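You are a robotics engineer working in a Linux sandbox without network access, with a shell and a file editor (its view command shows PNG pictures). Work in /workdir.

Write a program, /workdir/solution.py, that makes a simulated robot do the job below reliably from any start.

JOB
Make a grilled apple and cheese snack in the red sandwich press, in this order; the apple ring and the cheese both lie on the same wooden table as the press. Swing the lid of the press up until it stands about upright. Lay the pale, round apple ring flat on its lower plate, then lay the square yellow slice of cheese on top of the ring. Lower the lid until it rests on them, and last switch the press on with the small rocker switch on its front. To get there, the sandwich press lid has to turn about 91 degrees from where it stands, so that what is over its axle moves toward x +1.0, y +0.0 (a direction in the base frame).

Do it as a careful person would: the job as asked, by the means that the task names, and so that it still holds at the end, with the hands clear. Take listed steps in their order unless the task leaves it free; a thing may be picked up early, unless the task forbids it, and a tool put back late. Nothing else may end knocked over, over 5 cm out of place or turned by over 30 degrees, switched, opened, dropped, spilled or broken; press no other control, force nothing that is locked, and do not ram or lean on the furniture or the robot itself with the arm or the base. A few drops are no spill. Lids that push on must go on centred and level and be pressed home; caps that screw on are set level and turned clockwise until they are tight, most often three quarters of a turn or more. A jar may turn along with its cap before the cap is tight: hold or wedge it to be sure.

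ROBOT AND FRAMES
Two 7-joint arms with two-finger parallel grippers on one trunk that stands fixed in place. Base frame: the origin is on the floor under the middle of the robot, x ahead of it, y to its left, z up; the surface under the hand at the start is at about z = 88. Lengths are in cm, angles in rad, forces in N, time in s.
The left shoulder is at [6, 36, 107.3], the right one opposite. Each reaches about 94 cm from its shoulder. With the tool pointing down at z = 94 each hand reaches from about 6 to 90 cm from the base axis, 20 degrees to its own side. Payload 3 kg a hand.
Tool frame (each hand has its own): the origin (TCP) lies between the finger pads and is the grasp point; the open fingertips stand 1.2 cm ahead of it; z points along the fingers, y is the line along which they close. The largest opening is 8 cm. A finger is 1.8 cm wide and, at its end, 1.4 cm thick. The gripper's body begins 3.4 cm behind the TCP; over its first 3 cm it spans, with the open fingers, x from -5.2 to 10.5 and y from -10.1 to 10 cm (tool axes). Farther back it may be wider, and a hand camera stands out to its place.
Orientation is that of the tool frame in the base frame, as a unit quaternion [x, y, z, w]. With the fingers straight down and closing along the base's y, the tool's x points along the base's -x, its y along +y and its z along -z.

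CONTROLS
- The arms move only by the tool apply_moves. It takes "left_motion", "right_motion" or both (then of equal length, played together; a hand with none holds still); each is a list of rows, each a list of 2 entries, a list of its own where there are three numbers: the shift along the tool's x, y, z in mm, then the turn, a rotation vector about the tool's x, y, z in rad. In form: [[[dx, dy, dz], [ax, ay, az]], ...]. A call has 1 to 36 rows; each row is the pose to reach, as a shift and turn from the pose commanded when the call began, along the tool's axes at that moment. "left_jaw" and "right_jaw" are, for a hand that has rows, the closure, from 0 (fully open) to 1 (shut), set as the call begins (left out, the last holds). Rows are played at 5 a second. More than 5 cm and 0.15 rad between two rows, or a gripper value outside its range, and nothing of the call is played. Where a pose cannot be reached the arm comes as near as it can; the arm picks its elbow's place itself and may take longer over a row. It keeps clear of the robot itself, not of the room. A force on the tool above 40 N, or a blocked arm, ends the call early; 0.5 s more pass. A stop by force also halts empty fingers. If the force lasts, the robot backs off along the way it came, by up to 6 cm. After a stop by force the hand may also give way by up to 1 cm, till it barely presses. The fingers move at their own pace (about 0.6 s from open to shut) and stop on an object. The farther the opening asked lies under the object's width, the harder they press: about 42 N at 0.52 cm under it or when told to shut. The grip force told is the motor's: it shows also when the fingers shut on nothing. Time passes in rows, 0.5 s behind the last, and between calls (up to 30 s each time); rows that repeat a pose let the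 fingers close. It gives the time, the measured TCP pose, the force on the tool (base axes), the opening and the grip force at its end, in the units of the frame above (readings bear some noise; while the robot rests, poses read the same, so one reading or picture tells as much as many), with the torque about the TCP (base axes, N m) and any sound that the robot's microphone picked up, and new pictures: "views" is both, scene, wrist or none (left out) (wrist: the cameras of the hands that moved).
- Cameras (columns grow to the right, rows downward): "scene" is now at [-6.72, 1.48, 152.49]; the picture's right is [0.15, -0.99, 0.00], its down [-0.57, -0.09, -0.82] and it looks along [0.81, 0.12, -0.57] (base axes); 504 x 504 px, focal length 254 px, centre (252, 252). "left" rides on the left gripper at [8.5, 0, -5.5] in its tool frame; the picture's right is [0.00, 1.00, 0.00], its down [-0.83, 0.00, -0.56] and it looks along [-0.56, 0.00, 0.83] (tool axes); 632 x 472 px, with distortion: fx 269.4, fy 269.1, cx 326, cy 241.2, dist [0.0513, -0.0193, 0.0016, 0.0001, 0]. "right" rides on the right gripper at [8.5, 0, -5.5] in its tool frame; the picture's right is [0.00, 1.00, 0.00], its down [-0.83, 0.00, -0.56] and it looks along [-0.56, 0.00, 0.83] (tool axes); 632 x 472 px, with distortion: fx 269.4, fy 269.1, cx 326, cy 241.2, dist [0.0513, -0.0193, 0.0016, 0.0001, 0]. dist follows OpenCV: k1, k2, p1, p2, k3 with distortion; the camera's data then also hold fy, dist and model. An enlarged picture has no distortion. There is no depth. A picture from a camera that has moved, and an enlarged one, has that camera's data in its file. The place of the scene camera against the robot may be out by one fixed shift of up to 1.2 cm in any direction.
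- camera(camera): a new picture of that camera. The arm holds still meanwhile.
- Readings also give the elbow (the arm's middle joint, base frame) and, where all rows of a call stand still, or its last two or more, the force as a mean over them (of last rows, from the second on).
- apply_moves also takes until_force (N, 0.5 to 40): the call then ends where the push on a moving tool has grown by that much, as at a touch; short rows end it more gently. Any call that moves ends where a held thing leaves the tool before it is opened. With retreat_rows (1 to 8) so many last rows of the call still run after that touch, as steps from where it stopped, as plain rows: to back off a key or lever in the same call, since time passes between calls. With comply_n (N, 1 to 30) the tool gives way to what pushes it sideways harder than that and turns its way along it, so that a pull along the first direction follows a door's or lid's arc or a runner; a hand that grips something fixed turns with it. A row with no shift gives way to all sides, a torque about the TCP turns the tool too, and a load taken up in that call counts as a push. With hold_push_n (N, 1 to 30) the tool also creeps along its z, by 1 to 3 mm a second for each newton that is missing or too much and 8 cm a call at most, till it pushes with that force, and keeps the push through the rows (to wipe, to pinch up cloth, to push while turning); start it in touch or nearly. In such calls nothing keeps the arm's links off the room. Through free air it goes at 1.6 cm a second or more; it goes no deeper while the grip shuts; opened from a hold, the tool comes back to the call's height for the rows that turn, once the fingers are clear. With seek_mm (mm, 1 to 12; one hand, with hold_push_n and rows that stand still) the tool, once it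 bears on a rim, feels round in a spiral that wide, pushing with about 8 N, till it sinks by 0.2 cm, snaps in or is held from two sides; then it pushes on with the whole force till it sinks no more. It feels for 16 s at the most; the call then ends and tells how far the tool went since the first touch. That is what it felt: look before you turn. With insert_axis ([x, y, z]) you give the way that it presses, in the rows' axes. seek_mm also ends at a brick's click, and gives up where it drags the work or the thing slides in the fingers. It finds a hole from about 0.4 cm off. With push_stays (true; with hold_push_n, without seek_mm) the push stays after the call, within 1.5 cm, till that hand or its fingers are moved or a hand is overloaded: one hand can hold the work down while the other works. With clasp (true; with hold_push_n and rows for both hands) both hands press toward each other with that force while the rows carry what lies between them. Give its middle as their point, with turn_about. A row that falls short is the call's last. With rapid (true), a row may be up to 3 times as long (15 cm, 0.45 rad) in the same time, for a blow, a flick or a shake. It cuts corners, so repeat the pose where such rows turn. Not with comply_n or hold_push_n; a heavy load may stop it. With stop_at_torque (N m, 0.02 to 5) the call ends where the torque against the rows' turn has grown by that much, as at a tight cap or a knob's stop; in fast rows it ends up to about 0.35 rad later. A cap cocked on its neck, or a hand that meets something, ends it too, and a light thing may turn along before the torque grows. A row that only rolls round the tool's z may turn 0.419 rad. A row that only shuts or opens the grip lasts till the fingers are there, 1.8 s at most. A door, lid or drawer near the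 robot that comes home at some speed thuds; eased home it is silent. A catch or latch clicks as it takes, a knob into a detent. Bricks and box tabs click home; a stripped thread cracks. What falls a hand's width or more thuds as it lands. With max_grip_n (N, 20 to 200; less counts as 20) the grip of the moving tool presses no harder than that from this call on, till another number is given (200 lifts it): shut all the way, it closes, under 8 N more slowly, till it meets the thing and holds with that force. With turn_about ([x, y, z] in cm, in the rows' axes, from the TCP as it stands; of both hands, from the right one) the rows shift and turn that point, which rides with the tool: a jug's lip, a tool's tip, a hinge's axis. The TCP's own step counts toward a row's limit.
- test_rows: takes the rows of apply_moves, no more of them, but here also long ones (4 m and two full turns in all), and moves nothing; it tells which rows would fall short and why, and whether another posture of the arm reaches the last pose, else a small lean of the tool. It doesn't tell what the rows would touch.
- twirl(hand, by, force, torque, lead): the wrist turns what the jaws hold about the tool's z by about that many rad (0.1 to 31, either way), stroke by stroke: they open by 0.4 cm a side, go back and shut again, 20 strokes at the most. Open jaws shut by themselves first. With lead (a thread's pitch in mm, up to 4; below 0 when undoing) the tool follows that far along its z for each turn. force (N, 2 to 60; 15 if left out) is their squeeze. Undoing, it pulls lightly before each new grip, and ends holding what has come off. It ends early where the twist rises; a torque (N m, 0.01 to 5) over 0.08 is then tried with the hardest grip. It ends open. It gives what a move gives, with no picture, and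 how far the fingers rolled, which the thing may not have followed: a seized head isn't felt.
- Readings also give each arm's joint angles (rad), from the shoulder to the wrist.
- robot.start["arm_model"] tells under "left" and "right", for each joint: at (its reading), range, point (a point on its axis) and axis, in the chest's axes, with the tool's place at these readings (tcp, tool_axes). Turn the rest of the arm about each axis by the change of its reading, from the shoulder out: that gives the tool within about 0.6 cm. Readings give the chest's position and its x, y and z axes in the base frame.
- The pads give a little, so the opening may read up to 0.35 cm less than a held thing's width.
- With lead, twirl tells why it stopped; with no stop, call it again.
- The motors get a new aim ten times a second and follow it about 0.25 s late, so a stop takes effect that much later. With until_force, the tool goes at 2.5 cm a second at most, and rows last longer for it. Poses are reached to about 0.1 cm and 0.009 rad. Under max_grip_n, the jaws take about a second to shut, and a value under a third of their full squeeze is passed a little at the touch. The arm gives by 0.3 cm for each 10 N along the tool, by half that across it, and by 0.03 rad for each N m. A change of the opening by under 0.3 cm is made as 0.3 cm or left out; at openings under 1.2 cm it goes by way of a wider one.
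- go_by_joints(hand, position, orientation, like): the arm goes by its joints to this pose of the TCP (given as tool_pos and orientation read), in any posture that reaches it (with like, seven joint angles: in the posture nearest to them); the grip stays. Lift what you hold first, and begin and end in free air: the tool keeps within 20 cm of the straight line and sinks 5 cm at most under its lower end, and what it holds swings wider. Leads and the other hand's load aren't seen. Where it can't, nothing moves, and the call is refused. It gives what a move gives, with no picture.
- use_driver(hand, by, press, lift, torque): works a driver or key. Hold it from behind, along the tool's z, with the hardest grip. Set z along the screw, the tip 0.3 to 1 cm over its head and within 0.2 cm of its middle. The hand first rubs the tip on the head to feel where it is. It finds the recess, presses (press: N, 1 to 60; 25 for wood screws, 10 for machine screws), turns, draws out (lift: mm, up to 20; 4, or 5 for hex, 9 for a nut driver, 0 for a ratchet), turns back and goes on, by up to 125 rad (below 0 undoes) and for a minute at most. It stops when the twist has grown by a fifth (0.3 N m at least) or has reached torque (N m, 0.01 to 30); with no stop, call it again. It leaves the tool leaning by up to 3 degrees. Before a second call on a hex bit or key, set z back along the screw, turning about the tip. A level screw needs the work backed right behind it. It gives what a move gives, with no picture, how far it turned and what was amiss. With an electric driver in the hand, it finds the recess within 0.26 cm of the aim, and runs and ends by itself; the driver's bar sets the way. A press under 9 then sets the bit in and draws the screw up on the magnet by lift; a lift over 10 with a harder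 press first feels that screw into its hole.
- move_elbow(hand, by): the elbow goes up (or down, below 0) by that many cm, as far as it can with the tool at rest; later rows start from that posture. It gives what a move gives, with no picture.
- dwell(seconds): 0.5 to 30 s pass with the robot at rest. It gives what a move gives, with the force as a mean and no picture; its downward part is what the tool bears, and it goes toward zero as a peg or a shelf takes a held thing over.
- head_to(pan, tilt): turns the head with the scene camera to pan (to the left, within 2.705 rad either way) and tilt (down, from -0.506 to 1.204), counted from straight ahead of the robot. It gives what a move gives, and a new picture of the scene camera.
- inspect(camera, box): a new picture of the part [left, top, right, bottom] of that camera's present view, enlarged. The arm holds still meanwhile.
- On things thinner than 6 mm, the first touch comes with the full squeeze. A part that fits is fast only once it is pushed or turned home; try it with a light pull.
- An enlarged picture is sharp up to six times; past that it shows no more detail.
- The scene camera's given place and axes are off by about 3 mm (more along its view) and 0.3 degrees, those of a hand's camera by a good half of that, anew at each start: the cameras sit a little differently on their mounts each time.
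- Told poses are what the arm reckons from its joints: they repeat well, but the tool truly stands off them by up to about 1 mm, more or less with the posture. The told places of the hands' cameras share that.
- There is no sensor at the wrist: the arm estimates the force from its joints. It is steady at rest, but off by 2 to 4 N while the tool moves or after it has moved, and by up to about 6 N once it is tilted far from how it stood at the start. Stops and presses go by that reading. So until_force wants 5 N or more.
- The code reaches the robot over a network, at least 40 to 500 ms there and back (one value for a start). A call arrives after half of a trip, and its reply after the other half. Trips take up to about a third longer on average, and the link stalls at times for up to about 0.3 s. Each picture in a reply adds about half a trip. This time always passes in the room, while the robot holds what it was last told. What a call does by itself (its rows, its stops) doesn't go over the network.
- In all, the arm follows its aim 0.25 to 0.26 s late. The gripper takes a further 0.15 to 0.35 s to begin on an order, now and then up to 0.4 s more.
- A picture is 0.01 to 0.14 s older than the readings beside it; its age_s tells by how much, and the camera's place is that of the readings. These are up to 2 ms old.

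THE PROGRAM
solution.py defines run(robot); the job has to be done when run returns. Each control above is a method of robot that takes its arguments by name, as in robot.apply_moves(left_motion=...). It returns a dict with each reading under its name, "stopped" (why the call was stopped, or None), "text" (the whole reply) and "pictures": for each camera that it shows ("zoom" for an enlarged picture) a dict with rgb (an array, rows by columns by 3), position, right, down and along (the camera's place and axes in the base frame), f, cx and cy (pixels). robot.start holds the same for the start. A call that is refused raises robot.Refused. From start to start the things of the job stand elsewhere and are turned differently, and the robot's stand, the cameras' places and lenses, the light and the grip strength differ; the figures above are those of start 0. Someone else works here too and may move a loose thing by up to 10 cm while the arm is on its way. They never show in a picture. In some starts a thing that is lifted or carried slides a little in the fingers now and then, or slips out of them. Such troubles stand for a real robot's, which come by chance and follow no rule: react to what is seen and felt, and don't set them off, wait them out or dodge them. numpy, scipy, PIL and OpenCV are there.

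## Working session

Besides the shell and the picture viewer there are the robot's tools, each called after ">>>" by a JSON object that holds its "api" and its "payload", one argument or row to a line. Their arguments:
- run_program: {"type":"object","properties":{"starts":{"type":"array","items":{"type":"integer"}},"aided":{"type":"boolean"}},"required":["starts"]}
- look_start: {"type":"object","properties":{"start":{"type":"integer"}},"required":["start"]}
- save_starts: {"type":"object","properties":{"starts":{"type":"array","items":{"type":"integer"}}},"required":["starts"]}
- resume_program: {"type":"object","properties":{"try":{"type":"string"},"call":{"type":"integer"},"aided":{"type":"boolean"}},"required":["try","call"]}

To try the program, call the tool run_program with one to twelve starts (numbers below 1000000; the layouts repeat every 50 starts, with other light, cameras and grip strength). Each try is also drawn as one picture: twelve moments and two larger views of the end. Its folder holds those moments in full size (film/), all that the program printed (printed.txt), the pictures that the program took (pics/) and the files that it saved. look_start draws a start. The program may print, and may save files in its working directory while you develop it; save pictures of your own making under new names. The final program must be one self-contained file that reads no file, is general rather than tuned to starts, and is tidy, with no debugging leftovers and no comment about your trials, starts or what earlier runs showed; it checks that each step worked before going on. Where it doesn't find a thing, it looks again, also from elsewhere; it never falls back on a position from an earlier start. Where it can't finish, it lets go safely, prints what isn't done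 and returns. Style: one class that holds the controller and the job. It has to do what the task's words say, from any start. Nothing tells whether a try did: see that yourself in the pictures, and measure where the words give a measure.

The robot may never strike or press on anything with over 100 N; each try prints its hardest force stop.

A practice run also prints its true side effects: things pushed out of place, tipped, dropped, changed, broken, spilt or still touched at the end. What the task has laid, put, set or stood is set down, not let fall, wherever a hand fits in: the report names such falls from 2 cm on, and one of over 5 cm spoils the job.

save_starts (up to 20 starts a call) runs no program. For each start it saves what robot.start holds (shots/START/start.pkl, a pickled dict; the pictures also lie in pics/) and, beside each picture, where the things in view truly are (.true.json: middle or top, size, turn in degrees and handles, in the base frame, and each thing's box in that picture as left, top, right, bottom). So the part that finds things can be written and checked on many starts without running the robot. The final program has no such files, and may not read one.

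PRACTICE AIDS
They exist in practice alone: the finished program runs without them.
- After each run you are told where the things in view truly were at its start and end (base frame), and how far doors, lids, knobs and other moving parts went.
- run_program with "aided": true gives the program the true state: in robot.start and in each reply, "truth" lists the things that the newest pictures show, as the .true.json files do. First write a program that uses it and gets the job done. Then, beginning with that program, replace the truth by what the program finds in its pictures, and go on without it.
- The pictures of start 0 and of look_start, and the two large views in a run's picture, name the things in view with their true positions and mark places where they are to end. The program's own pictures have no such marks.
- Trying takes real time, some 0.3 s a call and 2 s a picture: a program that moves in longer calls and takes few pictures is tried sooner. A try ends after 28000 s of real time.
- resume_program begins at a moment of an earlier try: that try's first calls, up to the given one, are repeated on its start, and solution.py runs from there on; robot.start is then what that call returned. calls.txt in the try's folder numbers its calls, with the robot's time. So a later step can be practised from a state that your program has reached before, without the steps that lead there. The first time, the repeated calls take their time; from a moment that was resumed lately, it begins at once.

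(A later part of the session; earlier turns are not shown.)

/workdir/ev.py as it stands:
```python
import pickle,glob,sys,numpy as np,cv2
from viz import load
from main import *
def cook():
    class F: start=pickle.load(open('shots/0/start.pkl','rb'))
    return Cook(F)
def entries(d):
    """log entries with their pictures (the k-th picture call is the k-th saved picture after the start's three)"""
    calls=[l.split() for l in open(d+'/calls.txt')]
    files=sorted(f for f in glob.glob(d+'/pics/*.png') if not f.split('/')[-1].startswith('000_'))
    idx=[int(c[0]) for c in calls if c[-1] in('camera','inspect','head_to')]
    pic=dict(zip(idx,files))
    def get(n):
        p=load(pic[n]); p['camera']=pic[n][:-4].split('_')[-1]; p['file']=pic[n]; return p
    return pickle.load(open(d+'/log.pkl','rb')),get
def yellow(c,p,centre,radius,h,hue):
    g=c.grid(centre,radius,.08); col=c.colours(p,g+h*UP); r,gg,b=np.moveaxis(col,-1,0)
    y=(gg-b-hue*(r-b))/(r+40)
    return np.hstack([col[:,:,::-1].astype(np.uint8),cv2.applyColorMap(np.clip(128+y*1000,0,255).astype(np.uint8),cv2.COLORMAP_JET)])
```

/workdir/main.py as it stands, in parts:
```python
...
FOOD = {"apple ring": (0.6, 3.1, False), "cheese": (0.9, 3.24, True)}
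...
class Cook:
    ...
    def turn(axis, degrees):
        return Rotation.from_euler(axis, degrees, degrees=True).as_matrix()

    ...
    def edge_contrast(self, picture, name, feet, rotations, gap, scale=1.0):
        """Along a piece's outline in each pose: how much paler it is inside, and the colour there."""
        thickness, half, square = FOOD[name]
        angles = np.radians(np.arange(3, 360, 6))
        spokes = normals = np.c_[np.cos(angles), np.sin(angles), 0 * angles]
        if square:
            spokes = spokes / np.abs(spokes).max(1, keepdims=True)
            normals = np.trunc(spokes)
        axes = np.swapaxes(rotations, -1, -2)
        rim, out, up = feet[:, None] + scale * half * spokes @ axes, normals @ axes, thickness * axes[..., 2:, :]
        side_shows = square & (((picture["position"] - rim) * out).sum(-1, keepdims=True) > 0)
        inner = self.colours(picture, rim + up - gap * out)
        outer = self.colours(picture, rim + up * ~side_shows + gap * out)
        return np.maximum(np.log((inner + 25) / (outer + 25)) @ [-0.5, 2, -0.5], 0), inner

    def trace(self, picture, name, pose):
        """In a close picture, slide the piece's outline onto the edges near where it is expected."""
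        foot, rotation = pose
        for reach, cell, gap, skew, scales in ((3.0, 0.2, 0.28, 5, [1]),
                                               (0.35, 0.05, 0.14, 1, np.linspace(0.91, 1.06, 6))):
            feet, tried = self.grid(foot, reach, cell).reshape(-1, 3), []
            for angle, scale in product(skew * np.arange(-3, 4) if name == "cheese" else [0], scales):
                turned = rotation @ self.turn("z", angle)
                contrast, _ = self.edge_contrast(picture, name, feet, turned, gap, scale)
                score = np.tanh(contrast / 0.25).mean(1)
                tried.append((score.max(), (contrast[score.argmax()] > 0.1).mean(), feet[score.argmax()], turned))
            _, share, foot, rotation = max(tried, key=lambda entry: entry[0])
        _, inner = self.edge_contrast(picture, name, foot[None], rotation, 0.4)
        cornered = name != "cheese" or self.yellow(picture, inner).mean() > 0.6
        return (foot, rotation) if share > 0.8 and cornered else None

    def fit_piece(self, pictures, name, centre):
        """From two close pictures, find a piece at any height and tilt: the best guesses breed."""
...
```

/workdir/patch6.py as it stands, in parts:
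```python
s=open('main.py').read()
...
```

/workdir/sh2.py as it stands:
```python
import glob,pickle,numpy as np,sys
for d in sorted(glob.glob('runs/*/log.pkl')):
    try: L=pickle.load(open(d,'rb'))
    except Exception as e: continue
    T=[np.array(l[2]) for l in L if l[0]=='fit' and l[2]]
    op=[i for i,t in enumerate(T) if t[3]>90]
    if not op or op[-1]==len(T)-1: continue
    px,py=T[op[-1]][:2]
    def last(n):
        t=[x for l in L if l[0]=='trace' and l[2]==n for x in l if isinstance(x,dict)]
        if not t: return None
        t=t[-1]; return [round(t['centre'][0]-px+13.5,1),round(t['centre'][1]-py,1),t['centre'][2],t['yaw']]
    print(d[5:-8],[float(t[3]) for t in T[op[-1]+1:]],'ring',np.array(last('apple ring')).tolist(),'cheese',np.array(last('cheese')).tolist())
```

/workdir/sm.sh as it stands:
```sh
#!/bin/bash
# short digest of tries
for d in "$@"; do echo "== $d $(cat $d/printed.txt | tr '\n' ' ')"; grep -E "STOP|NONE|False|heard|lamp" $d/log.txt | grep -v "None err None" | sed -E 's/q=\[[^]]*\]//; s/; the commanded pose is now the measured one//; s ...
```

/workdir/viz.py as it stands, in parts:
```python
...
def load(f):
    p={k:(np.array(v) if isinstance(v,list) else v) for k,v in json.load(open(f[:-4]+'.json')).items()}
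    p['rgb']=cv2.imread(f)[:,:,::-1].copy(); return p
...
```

>>> {"api": "run_program", "payload": {
  "starts": [260,262,263,264,266,267,268,270],
  "aided": true
}}

```text
start 260: the program ran to its end; ended at 204 s after 91 calls; force stops 0; side effects: none; picture: runs/026_start260/film.png
truly, at the start (base frame, cm): sandwich press lid middle [65.3, 0.0, 97.3], turned to -0.0 degrees (shut 0.0, open 100.0); apple ring middle [29.2, -1.6, 88.3], turned -106.0 degrees; raclette cheese middle [47.9, -6.3, 88.4], turned -168.0 degrees; sandwich press switch middle [53.9, -11.0, 90.8], turned to -7.0 degrees (shut -7.0, open 7.0); nut mill crank middle [61.6, -42.0, 102.5], turned to 0.0 degrees (shut 0.0, open 360.0)
truly, at the end (base frame, cm): sandwich press lid middle [65.4, 0.0, 98.0], turned to 2.9 degrees (shut 0.0, open 100.0); sandwich press switch middle [53.9, -11.0, 90.7], turned to 7.0 degrees (shut -7.0, open 7.0); white egg middle [32.0, -23.0, 94.2], turned -91.0 degrees; white egg middle [39.0, -23.0, 94.2], turned -91.0 degrees; nut mill crank middle [61.6, -42.0, 102.5], turned to 0.0 degrees (shut 0.0, open 360.0); baking bowl middle [40.0, -42.0, 91.0], turned 144.0 degrees; chilled dough ball middle [35.1, 41.9, 89.6], turned -91.0 degrees; chilled dough ball middle [40.6, 41.9, 89.6], turned -91.0 degrees; chilled dough ball middle [35.1, 47.7, 89.6], turned -91.0 degrees; egg cup middle [32.0, -23.0, 90.2], turned -90.0 degrees; chilled dough ball middle [40.6, 47.7, 89.6], turned -91.0 degrees; egg cup middle [39.0, -23.0, 90.2], turned -90.0 degrees; wafer iron dial middle [54.8, 39.5, 92.2], turned to 0.0 degrees (shut 0.0, open 60.0); dough tray middle [38.0, 48.0, 89.0], turned -90.0 degrees; chilled dough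 ball middle [35.1, 53.5, 89.6], turned -91.0 degrees; chilled dough ball middle [40.6, 53.5, 89.6], turned -91.0 degrees
truly, parts that move: sandwich press lid turns from 0 (shut) to 100 (open) degrees: -0 at the start, -0 to 100 on the way, 2.9 at the end; sandwich press switch turns from -7 (shut) to 7 (open) degrees: -7 at the start, -7 to 7 on the way, 7 at the end; nut mill crank turns from 0 (shut) to 360 (open) degrees: 0 at the start, 0 to 0 on the way, 0 at the end; wafer iron dial turns from 0 (shut) to 60 (open) degrees: 0 at the start, 0 to 0 on the way, 0 at the end; top tin drawer slides from 0 (shut) to 410 (open) mm: 0 at the start, 0 to 0 on the way, 0 at the end; middle tin drawer slides from 0 (shut) to 410 (open) mm: 0 at the start, 0 to 0 on the way, 0 at the end
The snack is in the press and the press is on.

start 262: the program ran to its end; ended at 251 s after 93 calls; force stops 0; side effects: none; picture: runs/026_start262/film.png
truly, at the start (base frame, cm): sandwich press lid middle [70.3, 5.0, 97.3], turned to -0.0 degrees (shut 0.0, open 100.0); apple ring middle [34.6, -8.5, 88.3], turned 44.0 degrees; raclette cheese middle [51.4, -1.4, 88.4], turned -65.0 degrees; sandwich press switch middle [58.9, -6.0, 90.8], turned to -7.0 degrees (shut -7.0, open 7.0)
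truly, at the end (base frame, cm): sandwich press lid middle [70.4, 5.0, 98.1], turned to 3.2 degrees (shut 0.0, open 100.0); sandwich press switch middle [58.9, -6.0, 90.7], turned to 7.0 degrees (shut -7.0, open 7.0); white egg middle [37.0, -18.0, 94.2], turned -91.0 degrees; baking bowl middle [45.0, -37.0, 91.0], turned 144.0 degrees; white egg middle [44.0, -18.0, 94.2], turned -91.0 degrees; chilled dough ball middle [40.1, 46.9, 89.6], turned -91.0 degrees; nut mill crank middle [66.6, -37.0, 102.5], turned to 0.0 degrees (shut 0.0, open 360.0); chilled dough ball middle [45.6, 46.9, 89.6], turned -91.0 degrees; wafer plate middle [42.0, 23.0, 89.2], turned -90.0 degrees; chilled dough ball middle [40.1, 52.7, 89.6], turned -91.0 degrees; egg cup middle [37.0, -18.0, 90.2], turned -90.0 degrees
truly, parts that move: sandwich press lid turns from 0 (shut) to 100 (open) degrees: -0 at the start, -0 to 100 on the way, 3.2 at the end; sandwich press switch turns from -7 (shut) to 7 (open) degrees: -7 at the start, -7 to 7 on the way, 7 at the end; nut mill crank turns from 0 (shut) to 360 (open) degrees: 0 at the start, 0 to 0 on the way, 0 at the end; wafer iron dial turns from 0 (shut) to 60 (open) degrees: 0 at the start, 0 to 0 on the way, 0 at the end; top tin drawer slides from 0 (shut) to 410 (open) mm: 0 at the start, 0 to 0 on the way, 0 at the end; wafer iron lid turns from 0 (shut) to 100 (open) degrees: -0 at the start, -0 to -0 on the way, -0 at the end; middle tin drawer slides from 0 (shut) to 410 (open) mm: 0 at the start, 0 to 0 on the way, 0 at the end
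The snack is in the press and the press is on.

start 263: the program ran to its end; ended at 201 s after 90 calls; force stops 0; side effects: none; picture: runs/026_start263/film.png
truly, at the start (base frame, cm): sandwich press lid middle [60.3, 0.0, 97.3], turned to -0.0 degrees (shut 0.0, open 100.0); apple ring middle [27.6, -1.7, 88.3], turned -134.0 degrees; raclette cheese middle [40.6, 2.3, 88.4], turned -111.0 degrees; sandwich press switch middle [48.9, -11.0, 90.8], turned to -7.0 degrees (shut -7.0, open 7.0); nut mill crank middle [56.6, -42.0, 102.5], turned to 0.0 degrees (shut 0.0, open 360.0)
truly, at the end (base frame, cm): sandwich press lid middle [60.5, 0.0, 98.1], turned to 3.2 degrees (shut 0.0, open 100.0); sandwich press switch middle [48.9, -11.0, 90.7], turned to 7.0 degrees (shut -7.0, open 7.0); nut mill crank middle [56.6, -42.0, 102.5], turned to 0.0 degrees (shut 0.0, open 360.0); white egg middle [34.0, -23.0, 94.2], turned -91.0 degrees; white egg middle [27.0, -23.0, 94.2], turned -91.0 degrees; baking bowl middle [35.0, -42.0, 91.0], turned 144.0 degrees; chilled dough ball middle [35.6, 41.9, 89.6], turned -91.0 degrees; chilled dough ball middle [30.1, 41.9, 89.6], turned -91.0 degrees; wafer iron dial middle [49.8, 39.5, 92.2], turned to 0.0 degrees (shut 0.0, open 60.0); chilled dough ball middle [35.6, 47.7, 89.6], turned -91.0 degrees; chilled dough ball middle [30.1, 47.7, 89.6], turned -91.0 degrees; egg cup middle [34.0, -23.0, 90.2], turned -90.0 degrees; wafer iron lid middle [62.1, 44.0, 98.5], turned to -0.0 degrees (shut 0.0, open 100.0); dough tray middle [33.0, 48.0, 89.0], turned -90.0 degrees; egg cup middle [27.0, -23.0, 90.2], turned -90.0 degrees; chilled dough ball middle [35.6, 53.5, 89.6], turned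 -91.0 degrees
truly, parts that move: sandwich press lid turns from 0 (shut) to 100 (open) degrees: -0 at the start, -0 to 100 on the way, 3.2 at the end; sandwich press switch turns from -7 (shut) to 7 (open) degrees: -7 at the start, -7 to 7 on the way, 7 at the end; nut mill crank turns from 0 (shut) to 360 (open) degrees: 0 at the start, 0 to 0 on the way, 0 at the end; wafer iron dial turns from 0 (shut) to 60 (open) degrees: 0 at the start, 0 to 0 on the way, 0 at the end; wafer iron lid turns from 0 (shut) to 100 (open) degrees: -0 at the start, -0 to -0 on the way, -0 at the end; top tin drawer slides from 0 (shut) to 410 (open) mm: 0 at the start, 0 to 0 on the way, 0 at the end; middle tin drawer slides from 0 (shut) to 410 (open) mm: 0 at the start, 0 to 0 on the way, 0 at the end
The snack is in the press and the press is on.

start 264: the program ran to its end; ended at 215 s after 92 calls; force stops 0; side effects: none; picture: runs/026_start264/film.png
truly, at the start (base frame, cm): sandwich press lid middle [65.3, 0.0, 97.3], turned to -0.0 degrees (shut 0.0, open 100.0); apple ring middle [34.4, 2.3, 88.3], turned 36.0 degrees; raclette cheese middle [46.7, -5.3, 88.4], turned -156.0 degrees; sandwich press switch middle [53.9, -11.0, 90.8], turned to -7.0 degrees (shut -7.0, open 7.0)
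truly, at the end (base frame, cm): sandwich press lid middle [65.4, 0.0, 98.1], turned to 3.2 degrees (shut 0.0, open 100.0); sandwich press switch middle [53.9, -11.0, 90.7], turned to 7.0 degrees (shut -7.0, open 7.0); white egg middle [32.0, -23.0, 94.2], turned -91.0 degrees; white egg middle [39.0, -23.0, 94.2], turned -91.0 degrees; nut mill crank middle [61.6, -42.0, 102.5], turned to 0.0 degrees (shut 0.0, open 360.0); baking bowl middle [40.0, -42.0, 91.0], turned 144.0 degrees; chilled dough ball middle [35.1, 41.9, 89.6], turned -91.0 degrees; chilled dough ball middle [40.6, 41.9, 89.6], turned -91.0 degrees; chilled dough ball middle [35.1, 47.7, 89.6], turned -91.0 degrees; egg cup middle [32.0, -23.0, 90.2], turned -90.0 degrees; egg cup middle [39.0, -23.0, 90.2], turned -90.0 degrees; chilled dough ball middle [40.6, 47.7, 89.6], turned -91.0 degrees; wafer iron dial middle [54.8, 39.5, 92.2], turned to 0.0 degrees (shut 0.0, open 60.0); dough tray middle [38.0, 48.0, 89.0], turned -90.0 degrees; chilled dough ball middle [35.1, 53.5, 89.6], turned -91.0 degrees; chilled dough ball middle [40.6, 53.5, 89.6], turned -91.0 degrees
truly, parts that move: sandwich press lid turns from 0 (shut) to 100 (open) degrees: -0 at the start, -0 to 100 on the way, 3.2 at the end; sandwich press switch turns from -7 (shut) to 7 (open) degrees: -7 at the start, -7 to 7 on the way, 7 at the end; wafer iron dial turns from 0 (shut) to 60 (open) degrees: 0 at the start, 0 to 0 on the way, 0 at the end; nut mill crank turns from 0 (shut) to 360 (open) degrees: 0 at the start, 0 to 0 on the way, 0 at the end; top tin drawer slides from 0 (shut) to 410 (open) mm: 0 at the start, 0 to 0 on the way, 0 at the end; middle tin drawer slides from 0 (shut) to 410 (open) mm: 0 at the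 start, 0 to 0 on the way, 0 at the end
The snack is in the press and the press is on.

start 266: the program ran to its end; ended at 274 s after 122 calls; force stops 0; side effects: none; picture: runs/026_start266/film.png
truly, at the start (base frame, cm): sandwich press lid middle [65.3, 0.0, 97.3], turned to -0.0 degrees (shut 0.0, open 100.0); apple ring middle [42.4, -8.7, 88.3], turned 72.0 degrees; raclette cheese middle [44.4, 1.8, 88.4], turned 103.0 degrees; sandwich press switch middle [53.9, -11.0, 90.8], turned to -7.0 degrees (shut -7.0, open 7.0)
truly, at the end (base frame, cm): sandwich press lid middle [65.4, 0.0, 98.1], turned to 3.3 degrees (shut 0.0, open 100.0); sandwich press switch middle [53.9, -11.0, 90.7], turned to 7.0 degrees (shut -7.0, open 7.0); white egg middle [32.0, -23.0, 94.2], turned -91.0 degrees; white egg middle [39.0, -23.0, 94.2], turned -91.0 degrees; nut mill crank middle [61.6, -42.0, 102.5], turned to 0.0 degrees (shut 0.0, open 360.0); baking bowl middle [40.0, -42.0, 91.0], turned 144.0 degrees; chilled dough ball middle [35.1, 41.9, 89.6], turned -91.0 degrees; chilled dough ball middle [40.6, 41.9, 89.6], turned -91.0 degrees; chilled dough ball middle [35.1, 47.7, 89.6], turned -91.0 degrees; egg cup middle [32.0, -23.0, 90.2], turned -90.0 degrees; chilled dough ball middle [40.6, 47.7, 89.6], turned -91.0 degrees; egg cup middle [39.0, -23.0, 90.2], turned -90.0 degrees; wafer iron dial middle [54.8, 39.5, 92.2], turned to 0.0 degrees (shut 0.0, open 60.0); dough tray middle [38.0, 48.0, 89.0], turned -90.0 degrees; chilled dough ball middle [35.1, 53.5, 89.6], turned -91.0 degrees; chilled dough ball middle [40.6, 53.5, 89.6], turned -91.0 degrees
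truly, parts that move: sandwich press lid turns from 0 (shut) to 100 (open) degrees: -0 at the start, -0 to 100 on the way, 3.3 at the end; sandwich press switch turns from -7 (shut) to 7 (open) degrees: -7 at the start, -7 to 7 on the way, 7 at the end; wafer iron dial turns from 0 (shut) to 60 (open) degrees: 0 at the start, 0 to 0 on the way, 0 at the end; nut mill crank turns from 0 (shut) to 360 (open) degrees: 0 at the start, 0 to 0 on the way, 0 at the end; top tin drawer slides from 0 (shut) to 410 (open) mm: 0 at the start, 0 to 0 on the way, 0 at the end; middle tin drawer slides from 0 (shut) to 410 (open) mm: 0 at the start, 0 to 0 on the way, 0 at the end; wafer iron lid turns from 0 (shut) to 100 (open) degrees: -0 at the start, -0 to -0 on the way, -0 at the end
The snack is in the press and the press is on.

start 267: the program ran to its end; ended at 207 s after 92 calls; force stops 0; side effects: none; picture: runs/026_start267/film.png
truly, at the start (base frame, cm): sandwich press lid middle [65.3, 0.0, 97.3], turned to -0.0 degrees (shut 0.0, open 100.0); apple ring middle [47.3, -5.0, 88.3], turned 57.0 degrees; raclette cheese middle [32.2, -13.7, 88.4], turned 71.0 degrees; sandwich press switch middle [53.9, -11.0, 90.8], turned to -7.0 degrees (shut -7.0, open 7.0)
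truly, at the end (base frame, cm): sandwich press lid middle [65.4, 0.0, 98.0], turned to 3.1 degrees (shut 0.0, open 100.0); sandwich press switch middle [53.9, -11.0, 90.7], turned to 7.0 degrees (shut -7.0, open 7.0); white egg middle [32.0, -23.0, 94.2], turned -91.0 degrees; white egg middle [39.0, -23.0, 94.2], turned -91.0 degrees; nut mill crank middle [61.6, -42.0, 102.5], turned to 0.0 degrees (shut 0.0, open 360.0); baking bowl middle [40.0, -42.0, 91.0], turned 144.0 degrees; chilled dough ball middle [35.1, 41.9, 89.6], turned -91.0 degrees; chilled dough ball middle [40.6, 41.9, 89.6], turned -91.0 degrees; chilled dough ball middle [35.1, 47.7, 89.6], turned -91.0 degrees; chilled dough ball middle [40.6, 47.7, 89.6], turned -91.0 degrees; egg cup middle [32.0, -23.0, 90.2], turned -90.0 degrees; egg cup middle [39.0, -23.0, 90.2], turned -90.0 degrees; wafer iron dial middle [54.8, 39.5, 92.2], turned to 0.0 degrees (shut 0.0, open 60.0); dough tray middle [38.0, 48.0, 89.0], turned -90.0 degrees; chilled dough ball middle [35.1, 53.5, 89.6], turned -91.0 degrees; chilled dough ball middle [40.6, 53.5, 89.6], turned -91.0 degrees
truly, parts that move: sandwich press lid turns from 0 (shut) to 100 (open) degrees: -0 at the start, -0 to 100 on the way, 3.1 at the end; sandwich press switch turns from -7 (shut) to 7 (open) degrees: -7 at the start, -7 to 7 on the way, 7 at the end; wafer iron dial turns from 0 (shut) to 60 (open) degrees: 0 at the start, 0 to 0 on the way, 0 at the end; nut mill crank turns from 0 (shut) to 360 (open) degrees: 0 at the start, 0 to 0 on the way, 0 at the end; top tin drawer slides from 0 (shut) to 410 (open) mm: 0 at the start, 0 to 0 on the way, 0 at the end; middle tin drawer slides from 0 (shut) to 410 (open) mm: 0 at the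 start, 0 to 0 on the way, 0 at the end
The snack is in the press and the press is on.

start 268: the program ran to its end; ended at 214 s after 93 calls; force stops 0; side effects: none; picture: runs/026_start268/film.png
truly, at the start (base frame, cm): sandwich press lid middle [65.3, 0.0, 97.3], turned to -0.0 degrees (shut 0.0, open 100.0); apple ring middle [47.8, -22.1, 88.3], turned -13.0 degrees; raclette cheese middle [41.8, -0.1, 88.4], turned 54.0 degrees; sandwich press switch middle [53.9, -11.0, 90.8], turned to -7.0 degrees (shut -7.0, open 7.0)
truly, at the end (base frame, cm): sandwich press lid middle [65.4, 0.0, 98.0], turned to 3.1 degrees (shut 0.0, open 100.0); sandwich press switch middle [53.9, -11.0, 90.7], turned to 7.0 degrees (shut -7.0, open 7.0); white egg middle [32.0, -23.0, 94.2], turned -91.0 degrees; white egg middle [39.0, -23.0, 94.2], turned -91.0 degrees; nut mill crank middle [61.6, -42.0, 102.5], turned to 0.0 degrees (shut 0.0, open 360.0); baking bowl middle [40.0, -42.0, 91.0], turned 144.0 degrees; chilled dough ball middle [35.1, 41.9, 89.6], turned -91.0 degrees; chilled dough ball middle [40.6, 41.9, 89.6], turned -91.0 degrees; chilled dough ball middle [35.1, 47.7, 89.6], turned -91.0 degrees; egg cup middle [32.0, -23.0, 90.2], turned -90.0 degrees; chilled dough ball middle [40.6, 47.7, 89.6], turned -91.0 degrees; egg cup middle [39.0, -23.0, 90.2], turned -90.0 degrees; wafer iron dial middle [54.8, 39.5, 92.2], turned to 0.0 degrees (shut 0.0, open 60.0); dough tray middle [38.0, 48.0, 89.0], turned -90.0 degrees; chilled dough ball middle [35.1, 53.5, 89.6], turned -91.0 degrees; chilled dough ball middle [40.6, 53.5, 89.6], turned -91.0 degrees
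truly, parts that move: sandwich press lid turns from 0 (shut) to 100 (open) degrees: -0 at the start, -0 to 100 on the way, 3.1 at the end; sandwich press switch turns from -7 (shut) to 7 (open) degrees: -7 at the start, -7 to 7 on the way, 7 at the end; wafer iron dial turns from 0 (shut) to 60 (open) degrees: 0 at the start, 0 to 0 on the way, 0 at the end; nut mill crank turns from 0 (shut) to 360 (open) degrees: 0 at the start, 0 to 0 on the way, 0 at the end; top tin drawer slides from 0 (shut) to 410 (open) mm: 0 at the start, 0 to 0 on the way, 0 at the end; middle tin drawer slides from 0 (shut) to 410 (open) mm: 0 at the start, 0 to 0 on the way, 0 at the end
The snack is in the press and the press is on.

start 270: the program ran to its end; ended at 269 s after 108 calls; force stops 0; side effects: none; picture: runs/026_start270/film.png
truly, at the start (base frame, cm): sandwich press lid middle [65.3, 10.0, 97.3], turned to -0.0 degrees (shut 0.0, open 100.0); apple ring middle [47.8, -16.3, 88.3], turned -46.0 degrees; raclette cheese middle [38.3, 11.5, 88.4], turned 47.0 degrees; sandwich press switch middle [53.9, -1.0, 90.8], turned to -7.0 degrees (shut -7.0, open 7.0)
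truly, at the end (base frame, cm): sandwich press lid middle [65.4, 10.0, 98.0], turned to 3.1 degrees (shut 0.0, open 100.0); sandwich press switch middle [53.9, -1.0, 90.7], turned to 7.0 degrees (shut -7.0, open 7.0); nut mill crank middle [61.6, -32.0, 102.5], turned to 0.0 degrees (shut 0.0, open 360.0); baking bowl middle [40.0, -32.0, 91.0], turned 144.0 degrees; wafer plate middle [37.0, 28.0, 89.2], turned -90.0 degrees; white egg middle [32.0, -13.0, 94.2], turned -91.0 degrees; white egg middle [39.0, -13.0, 94.2], turned -91.0 degrees; chilled dough ball middle [35.1, 51.9, 89.6], turned -91.0 degrees; chilled dough ball middle [40.6, 51.9, 89.6], turned -91.0 degrees
truly, parts that move: sandwich press lid turns from 0 (shut) to 100 (open) degrees: -0 at the start, -0 to 100 on the way, 3.1 at the end; sandwich press switch turns from -7 (shut) to 7 (open) degrees: -7 at the start, -7 to 7 on the way, 7 at the end; nut mill crank turns from 0 (shut) to 360 (open) degrees: 0 at the start, 0 to 0 on the way, 0 at the end; wafer iron dial turns from 0 (shut) to 60 (open) degrees: 0 at the start, 0 to 0 on the way, 0 at the end; top tin drawer slides from 0 (shut) to 410 (open) mm: 0 at the start, 0 to 0 on the way, 0 at the end; middle tin drawer slides from 0 (shut) to 410 (open) mm: 0 at the start, 0 to 0 on the way, 0 at the end; wafer iron lid turns from 0 (shut) to 100 (open) degrees: -0 at the start, -0 to -0 on the way, -0 at the end
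The snack is in the press and the press is on.
```

```bash
cd /workdir; python sh2.py | grep ^026; ./sm.sh runs/026_* | grep -v "spot apple ring .* r42 NONE true .*94.1\|heard: click\|lamp_lit True"; for s in 266 270; do echo; grep -E "trace|slide|choose|STOP" runs/026_start$s/log.txt | sed -E 's/q=\[[^]]*\]//' | cut -c1-140; done
```

```text
026_start260 [2.9, 2.9, 2.9] ring [-0.7, -0.3, 94.1, -82.0] cheese [-0.8, -0.5, 94.9, -135.0]
026_start262 [3.2, 3.2, 3.2] ring [0.2, 0.4, 94.1, 39.0] cheese [0.1, 0.2, 94.9, -135.0]
026_start263 [3.2, 3.2, 3.2] ring [0.2, 0.1, 94.1, -118.0] cheese [0.2, -0.1, 94.9, -51.0]
026_start264 [3.2, 3.2, 3.2] ring [0.2, 0.2, 94.1, 40.0] cheese [0.3, 0.3, 94.9, 135.0]
026_start266 [3.3, 3.3, 3.3] ring [0.3, -0.1, 94.1, 7.0] cheese [0.3, -0.1, 94.9, 135.0]
026_start267 [3.1, 3.1, 3.1] ring [-0.1, 0.0, 94.1, 118.0] cheese [0.2, 0.2, 94.9, -134.0]
026_start268 [3.1, 3.1, 3.1] ring [-0.2, 0.0, 94.1, 63.0] cheese [-0.2, 0.3, 94.9, 45.0]
026_start270 [3.1, 3.1, 3.1] ring [-0.1, 0.0, 94.1, -116.0] cheese [-0.3, 0.0, 94.9, 46.0]
== runs/026_start260 The snack is in the press and the press is on. 
   > spot cheese left r42 NONE true [47.9, -6.3, 88.4] 
== runs/026_start262 The snack is in the press and the press is on. 
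== runs/026_start263 The snack is in the press and the press is on. 
== runs/026_start264 The snack is in the press and the press is on. 
== runs/026_start266 The snack is in the press and the press is on. 
   > spot apple ring scene r42 NONE true [42.4, -8.7, 88.3] 
   > spot cheese scene r42 NONE true [44.4, 1.8, 88.4] 
   > trace cheese left NONE at [44.41, 2.02, 88.0] err [0.01, 0.22, 0.05] tyaw 103.0 
   > spot cheese scene r42 NONE true [44.4, 1.8, 88.4] 
   > trace cheese left NONE at [44.38, 2.03, 88.0] err [-0.02, 0.23, 0.05] tyaw 103.0 
== runs/026_start267 The snack is in the press and the press is on. 
#34 t=66 r n=16 [66.2, -0.01, 97.32] F[0.2, 0.5, 0.5] w=5.18 g=0.1  STOP stopped in row 16 (right hand): the held thing left the tool 
#53 t=111 r n=8 [65.71, -0.12, 96.1] F[-0.6, 0.5, 2.6] w=6.44 g=18.8  STOP stopped in row 7 (right hand): the force on the tool changed by as much as was asked; the commanded pose now lies o
== runs/026_start268 The snack is in the press and the press is on. 
== runs/026_start270 The snack is in the press and the press is on. 
   > trace apple ring left NONE at [47.68, -16.4, 88.0] err [-4.32, -6.5, 0.0] tyaw -48.0 
   > spot cheese left r42 NONE true [38.3, 11.5, 88.4] 
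   > spot cheese right r42 NONE true [38.3, 11.5, 88.4] 

   > choose_grasp [30.0, 0.0] room 1.50 n=733 (0.0s)
   > trace apple ring left [42.09, -8.83, 88.0] moved [-0.25, -0.2] yaw 45 err [-0.31, -0.13, 0.0] tyaw 72.0 (0.0s)
   > choose_grasp [20.0, 0.0] room 1.50 n=714 (0.0s)
   > trace apple ring left [42.09, -8.73, 88.0] moved [0.0, 0.1] yaw 45 err [-0.31, -0.03, 0.0] tyaw 72.0 (0.0s)
   > trace apple ring left [66.11, 0.11, 93.8] moved [0.15, -0.05] yaw 45 err [-0.09, 0.21, 0.0] tyaw 7.0 (0.0s)
   > choose_grasp [-77.01, 0.0] room 0.80 n=1259 (0.1s)
   > trace cheese left [44.41, 2.02, 88.0] moved [0.1, 0.35] yaw 13 err [0.01, 0.22, 0.05] tyaw 103.0 (0.2s)
   > choose_grasp [-77.01, 0.0] room 0.80 n=1274 (0.1s)
   > trace cheese left NONE at [44.41, 2.02, 88.0] err [0.01, 0.22, 0.05] tyaw 103.0 (0.2s)
   > choose_grasp [-76.61, 0.0] room 0.81 n=1247 (0.1s)
   > trace cheese left [44.38, 2.03, 88.0] moved [0.1, 0.15] yaw 13 err [-0.02, 0.23, 0.05] tyaw 103.0 (0.3s)
   > choose_grasp [-76.61, 0.0] room 0.81 n=1253 (0.1s)
   > trace cheese left NONE at [44.38, 2.03, 88.0] err [-0.02, 0.23, 0.05] tyaw 103.0 (0.2s)
   > choose_grasp [102.42, 0.0] room 1.09 n=1245 (0.0s)
   > trace cheese left [44.4, 1.64, 87.8] moved [0.2, -0.2] yaw 13 err [0.01, -0.16, -0.15] tyaw 103.0 (0.3s)
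   > choose_grasp [-76.58, 0.0] room 0.80 n=1234 (0.1s)
   > trace cheese left [44.45, 1.99, 87.8] moved [0.05, 0.35] yaw 12 err [0.06, 0.19, -0.15] tyaw 103.0 (0.3s)
   > trace cheese left [66.01, 0.16, 94.4] moved [-0.1, 0.05] yaw 44 err [-0.19, 0.26, -0.05] tyaw 135.0 (0.2s)

   > choose_grasp [20.0, 0.0] room 1.50 n=461 (0.0s)
   > trace apple ring left [47.68, -16.4, 88.0] moved [-0.1, -0.15] yaw 90 err [-0.12, -0.1, 0.0] tyaw -46.0 (0.0s)
   > choose_grasp [20.0, 0.0] room 1.50 n=466 (0.0s)
   > trace apple ring left NONE at [47.68, -16.4, 88.0] err [-4.32, -6.5, 0.0] tyaw -48.0 (0.0s)
   > choose_grasp [40.0, 0.0] room 1.50 n=705 (0.0s)
   > trace apple ring left [51.99, -9.98, 88.0] moved [0.1, -0.2] yaw 90 err [-0.01, -0.08, 0.0] tyaw -48.0 (0.0s)
   > choose_grasp [40.0, 0.0] room 1.50 n=707 (0.0s)
   > trace apple ring left [51.94, -10.03, 88.0] moved [-0.05, -0.05] yaw 90 err [-0.06, -0.13, 0.0] tyaw -48.0 (0.0s)
   > trace apple ring left [65.62, 10.06, 93.8] moved [-0.2, 0.0] yaw 45 err [-0.18, 0.06, 0.0] tyaw -116.0 (0.0s)
   > choose_grasp [-44.17, 0.0] room 1.28 n=540 (0.0s)
   > trace cheese left [38.2, 11.5, 87.9] moved [0.0, 0.05] yaw 136 err [-0.07, 0.01, -0.05] tyaw 47.0 (0.2s)
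   > choose_grasp [-44.17, 0.0] room 1.28 n=539 (0.0s)
   > trace cheese left [38.25, 11.45, 87.9] moved [0.05, -0.05] yaw 135 err [-0.02, -0.04, -0.05] tyaw 47.0 (0.2s)
   > trace cheese left [65.42, 10.16, 94.4] moved [-0.2, 0.1] yaw 45 err [-0.18, 0.16, -0.05] tyaw 46.0 (0.2s)
```

```bash
cd /workdir; cat > t25.py <<'E'
from ev import *
c=cook()
log,get=entries('runs/026_start266')
ims=[]
for e in log:
    if e[0]=='spot': c.wood=e[6]
    if e[0]=='trace' and e[2]=='cheese':
        p=get(e[1]); t=e[4]; foot=np.array(t['centre'])-[0,0,.45]
        pose=(e[3][0],e[3][1])
        con,_=c.edge_contrast(p,'cheese',pose[0][None],pose[1],.2); _,inner=c.edge_contrast(p,'cheese',pose[0][None],pose[1],.4)
        print(e[1],c.trace(p,'cheese',e[3]) is not None,'share',(con>.1).mean().round(2),'yellow',c.yellow(p,inner).mean().round(2),inner.mean((0,1)).round(),c.wood[p['camera']])
        if len(ims)<2: ims.append(np.vstack([cv2.resize(p['rgb'][:,:,::-1],(528,394)),cv2.resize(yellow(c,p,foot,7,.9,c.wood[p['camera']][0]),(528,264))]))
cv2.imwrite('v/a.png',np.hstack(ims))
E
python t25.py
```

```text
48 True share 0.72 yellow 0.95 [179. 153.  86.] (np.float32(0.5304249), np.float32(0.51917875))
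51 False share 0.7 yellow 0.92 [143. 117.  60.] (np.float32(0.5304249), np.float32(0.51917875))
58 True share 0.97 yellow 0.97 [199. 173.  97.] (np.float32(0.5303025), np.float32(0.52124083))
61 False share 0.7 yellow 0.95 [157. 128.  67.] (np.float32(0.5303025), np.float32(0.52124083))
77 True share 0.88 yellow 0.97 [195. 173. 102.] (np.float32(0.53064704), np.float32(0.5192938))
80 True share 0.68 yellow 0.8 [132. 107.  55.] (np.float32(0.53064704), np.float32(0.5192938))
88 True share 1.0 yellow 0.98 [174. 151.  82.] (np.float32(0.53064704), np.float32(0.5192938))
```

View /workdir/v/a.png

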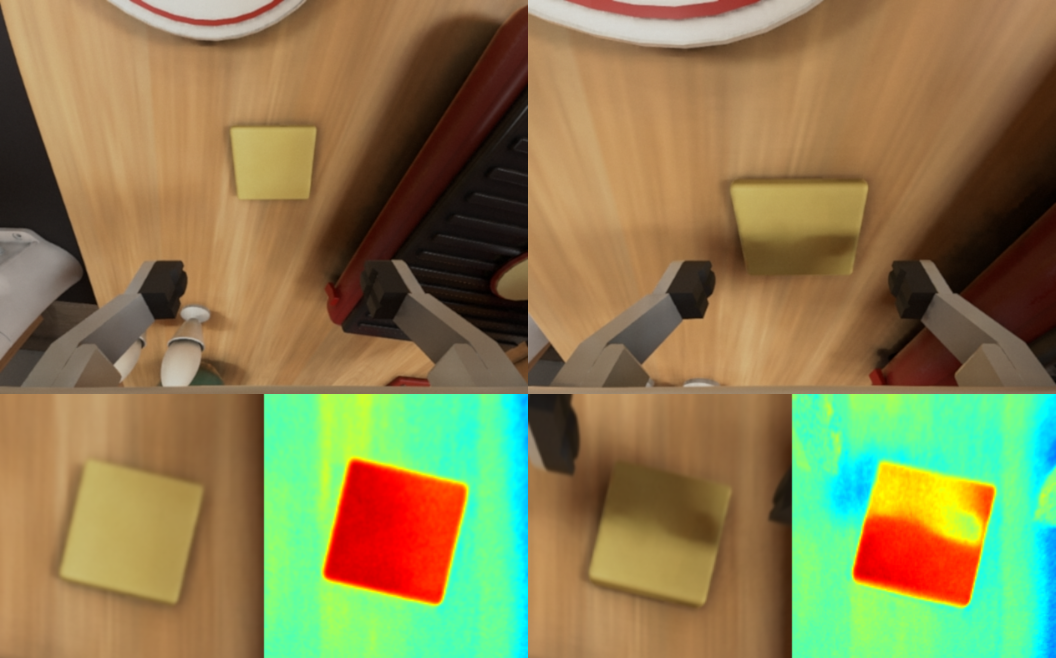

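```bash
cd /workdir; cat > t26.py <<'E'
from ev import *
import main,types,sys
src=open('main.py').read()
old="        return np.maximum(np.log((inner + 25) / (outer + 25)) @ [-0.5, 2, -0.5], 0), inner"
assert old in src
src=src.replace("        _, inner = self.edge_contrast(picture, name, foot[None], rotation, 0.4)","        self.share=share; self.foot=foot\n        _, inner = self.edge_contrast(picture, name, foot[None], rotation, 0.4)")
V={'old':old,
   'chroma4':"        return np.maximum((np.log((inner + 25) / (outer + 25)) @ [[-0.5, -2.8], [2, 4], [-0.5, -1.2]]).max(-1), 0), inner",
   'chroma2.5':"        return np.maximum((np.log((inner + 25) / (outer + 25)) @ [[-0.5, -1.75], [2, 2.5], [-0.5, -0.75]]).max(-1), 0), inner"}
C={}
class F: start=pickle.load(open('shots/0/start.pkl','rb'))
for k,v in V.items():
    m={}; exec(src.replace(old,v),m); C[k]=m['Cook'](F)
out=[]
for d in sorted(glob.glob('runs/01[1-9]_*')+glob.glob('runs/02[0126]_*')):
    try: log,get=entries(d)
    except Exception: continue
    wood=None
    for e in log:
        if e[0]=='spot': wood=e[6]
        if e[0]=='trace' and wood:
            t=[x for x in e if isinstance(x,dict)]
            if not t: continue
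            t=t[0]
            if isinstance(e[3],tuple): pose=e[3]
            else: pose=(e[3],float(e[4]))
            if np.ndim(pose[1])==0: pose=(pose[0],Cook.turn('z',pose[1]))
            try: p=get(e[1])
            except KeyError: continue
            row=dict(run=d[5:],n=e[1],name=e[2],tilt=t.get('tilt',0),off=np.linalg.norm(pose[0]+pose[1][:,2]*FOOD[e[2]][0]/2-t['centre']))
            for k,c in C.items():
                c.wood=wood; o=c.trace(p,e[2],pose)
                row[k]=(c.share,np.linalg.norm((c.foot+pose[1][:,2]*FOOD[e[2]][0]/2-t['centre'])[:2]),o is not None)
            out.append(row)
pickle.dump(out,open('v/tr.pkl','wb'))
E
timeout 570 python t26.py; cat > t27.py <<'E'
import pickle,numpy as np
R=pickle.load(open('v/tr.pkl','rb'))
for k in ('old','chroma2.5','chroma4'):
    pos=[r for r in R if r['off']<1.2 and r['tilt']<6]; neg=[r for r in R if r[k][1]>1.2]
    print(k,len(pos),'lowest true shares',np.round(sorted(r[k][0] for r in pos)[:10],2),'err mean/p99/max',np.round([np.mean([r[k][1] for r in pos]),np.percentile([r[k][1] for r in pos],99),max(r[k][1] for r in pos)],2))
    print('   wrong',len(neg),[(round(float(r[k][0]),2),r[k][2],r['name'][0],r['run'][:3]+r['run'][9:]) for r in sorted(neg,key=lambda r:-r[k][0])[:9]])
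E
python t27.py
```

```text
old 544 lowest true shares [0.57 0.77 0.78 0.85 0.87 0.88 0.9  0.92 0.92 0.93] err mean/p99/max [0.2  0.48 1.7 ]
   wrong 76 [(1.0, True, 'c', '015124'), (1.0, True, 'a', '016101'), (1.0, True, 'a', '016101'), (1.0, True, 'c', '016123'), (1.0, True, 'c', '016123'), (0.97, True, 'c', '015124'), (0.82, False, 'c', '017151'), (0.8, False, 'c', '016115'), (0.8, False, 'c', '017110')]
chroma2.5 544 lowest true shares [0.57 0.85 0.88 0.88 0.95 0.95 0.95 0.95 0.97 0.97] err mean/p99/max [0.2  0.48 1.7 ]
   wrong 76 [(1.0, True, 'c', '015124'), (1.0, True, 'c', '015124'), (1.0, True, 'a', '016101'), (1.0, True, 'a', '016101'), (1.0, True, 'c', '016123'), (1.0, True, 'c', '016123'), (0.83, False, 'c', '017151'), (0.8, False, 'c', '017110'), (0.75, False, 'c', '016133')]
chroma4 544 lowest true shares [0.57 0.87 0.88 0.93 0.95 0.95 0.97 0.98 0.98 0.98] err mean/p99/max [0.2  0.47 1.7 ]
   wrong 76 [(1.0, True, 'c', '015124'), (1.0, True, 'c', '015124'), (1.0, True, 'a', '016101'), (1.0, True, 'a', '016101'), (1.0, True, 'c', '016123'), (1.0, True, 'c', '016123'), (0.85, False, 'c', '017151'), (0.8, False, 'c', '017110'), (0.7, False, 'c', '016133')]
```

```bash
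cd /workdir; cat > t28.py <<'E'
from ev import *
import sys
src=open('main.py').read()
old="        return np.maximum(np.log((inner + 25) / (outer + 25)) @ [-0.5, 2, -0.5], 0), inner"
new="        return np.maximum((np.log((inner + 25) / (outer + 25)) @ [[-0.5, -2.8], [2, 4], [-0.5, -1.2]]).max(-1), 0), inner"
class F: start=pickle.load(open('shots/0/start.pkl','rb'))
m={}; exec(src.replace(old,new) if sys.argv[1]=='new' else src,m); c=m['Cook'](F)
out=[]
for d in sorted(glob.glob('runs/01[6-9]_*')+glob.glob('runs/02[0126]_*')):
    try: log,get=entries(d)
    except Exception: continue
    for e in log:
        if e[0]=='piece' and e[4]:
            pics=[get(n) for n in e[1]]; c.wood=e[5]
            o=c.fit_piece(pics,e[2],e[3])
            out.append((d[5:8]+d[14:],e[2][0],e[4]['tilt'],None if o is None else round(float(np.linalg.norm(o[0]+o[1][:,2]*FOOD[e[2]][0]/2-e[4]['centre'])),1)))
pickle.dump(out,open('v/fp_%s.pkl'%sys.argv[1],'wb'))
E
(OMP_NUM_THREADS=1 timeout 560 python t28.py old & OMP_NUM_THREADS=1 timeout 560 python t28.py new; wait); python - <<'E'
import pickle
a,b=[pickle.load(open(f'/workdir/v/fp_{k}.pkl','rb')) for k in('old','new')]
print(len(a))
for k,L in(('old',a),('new',b)): print(k,'found',sum(x[3] is not None and x[3]<1 for x in L),'wrong',sum(x[3] is not None and x[3]>=1 for x in L),'none',sum(x[3] is None for x in L))
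for x,y in zip(a,b):
    if (x[3] is None)!=(y[3] is None) or (x[3] or 0)>=.8 or (y[3] or 0)>=.8: print(x,y[3])
E
```

```text
69
old found 67 wrong 1 none 1
new found 67 wrong 1 none 1
('016101', 'a', 0, 9.7) 9.6
('016115', 'a', 170, 0.9) 0.9
```

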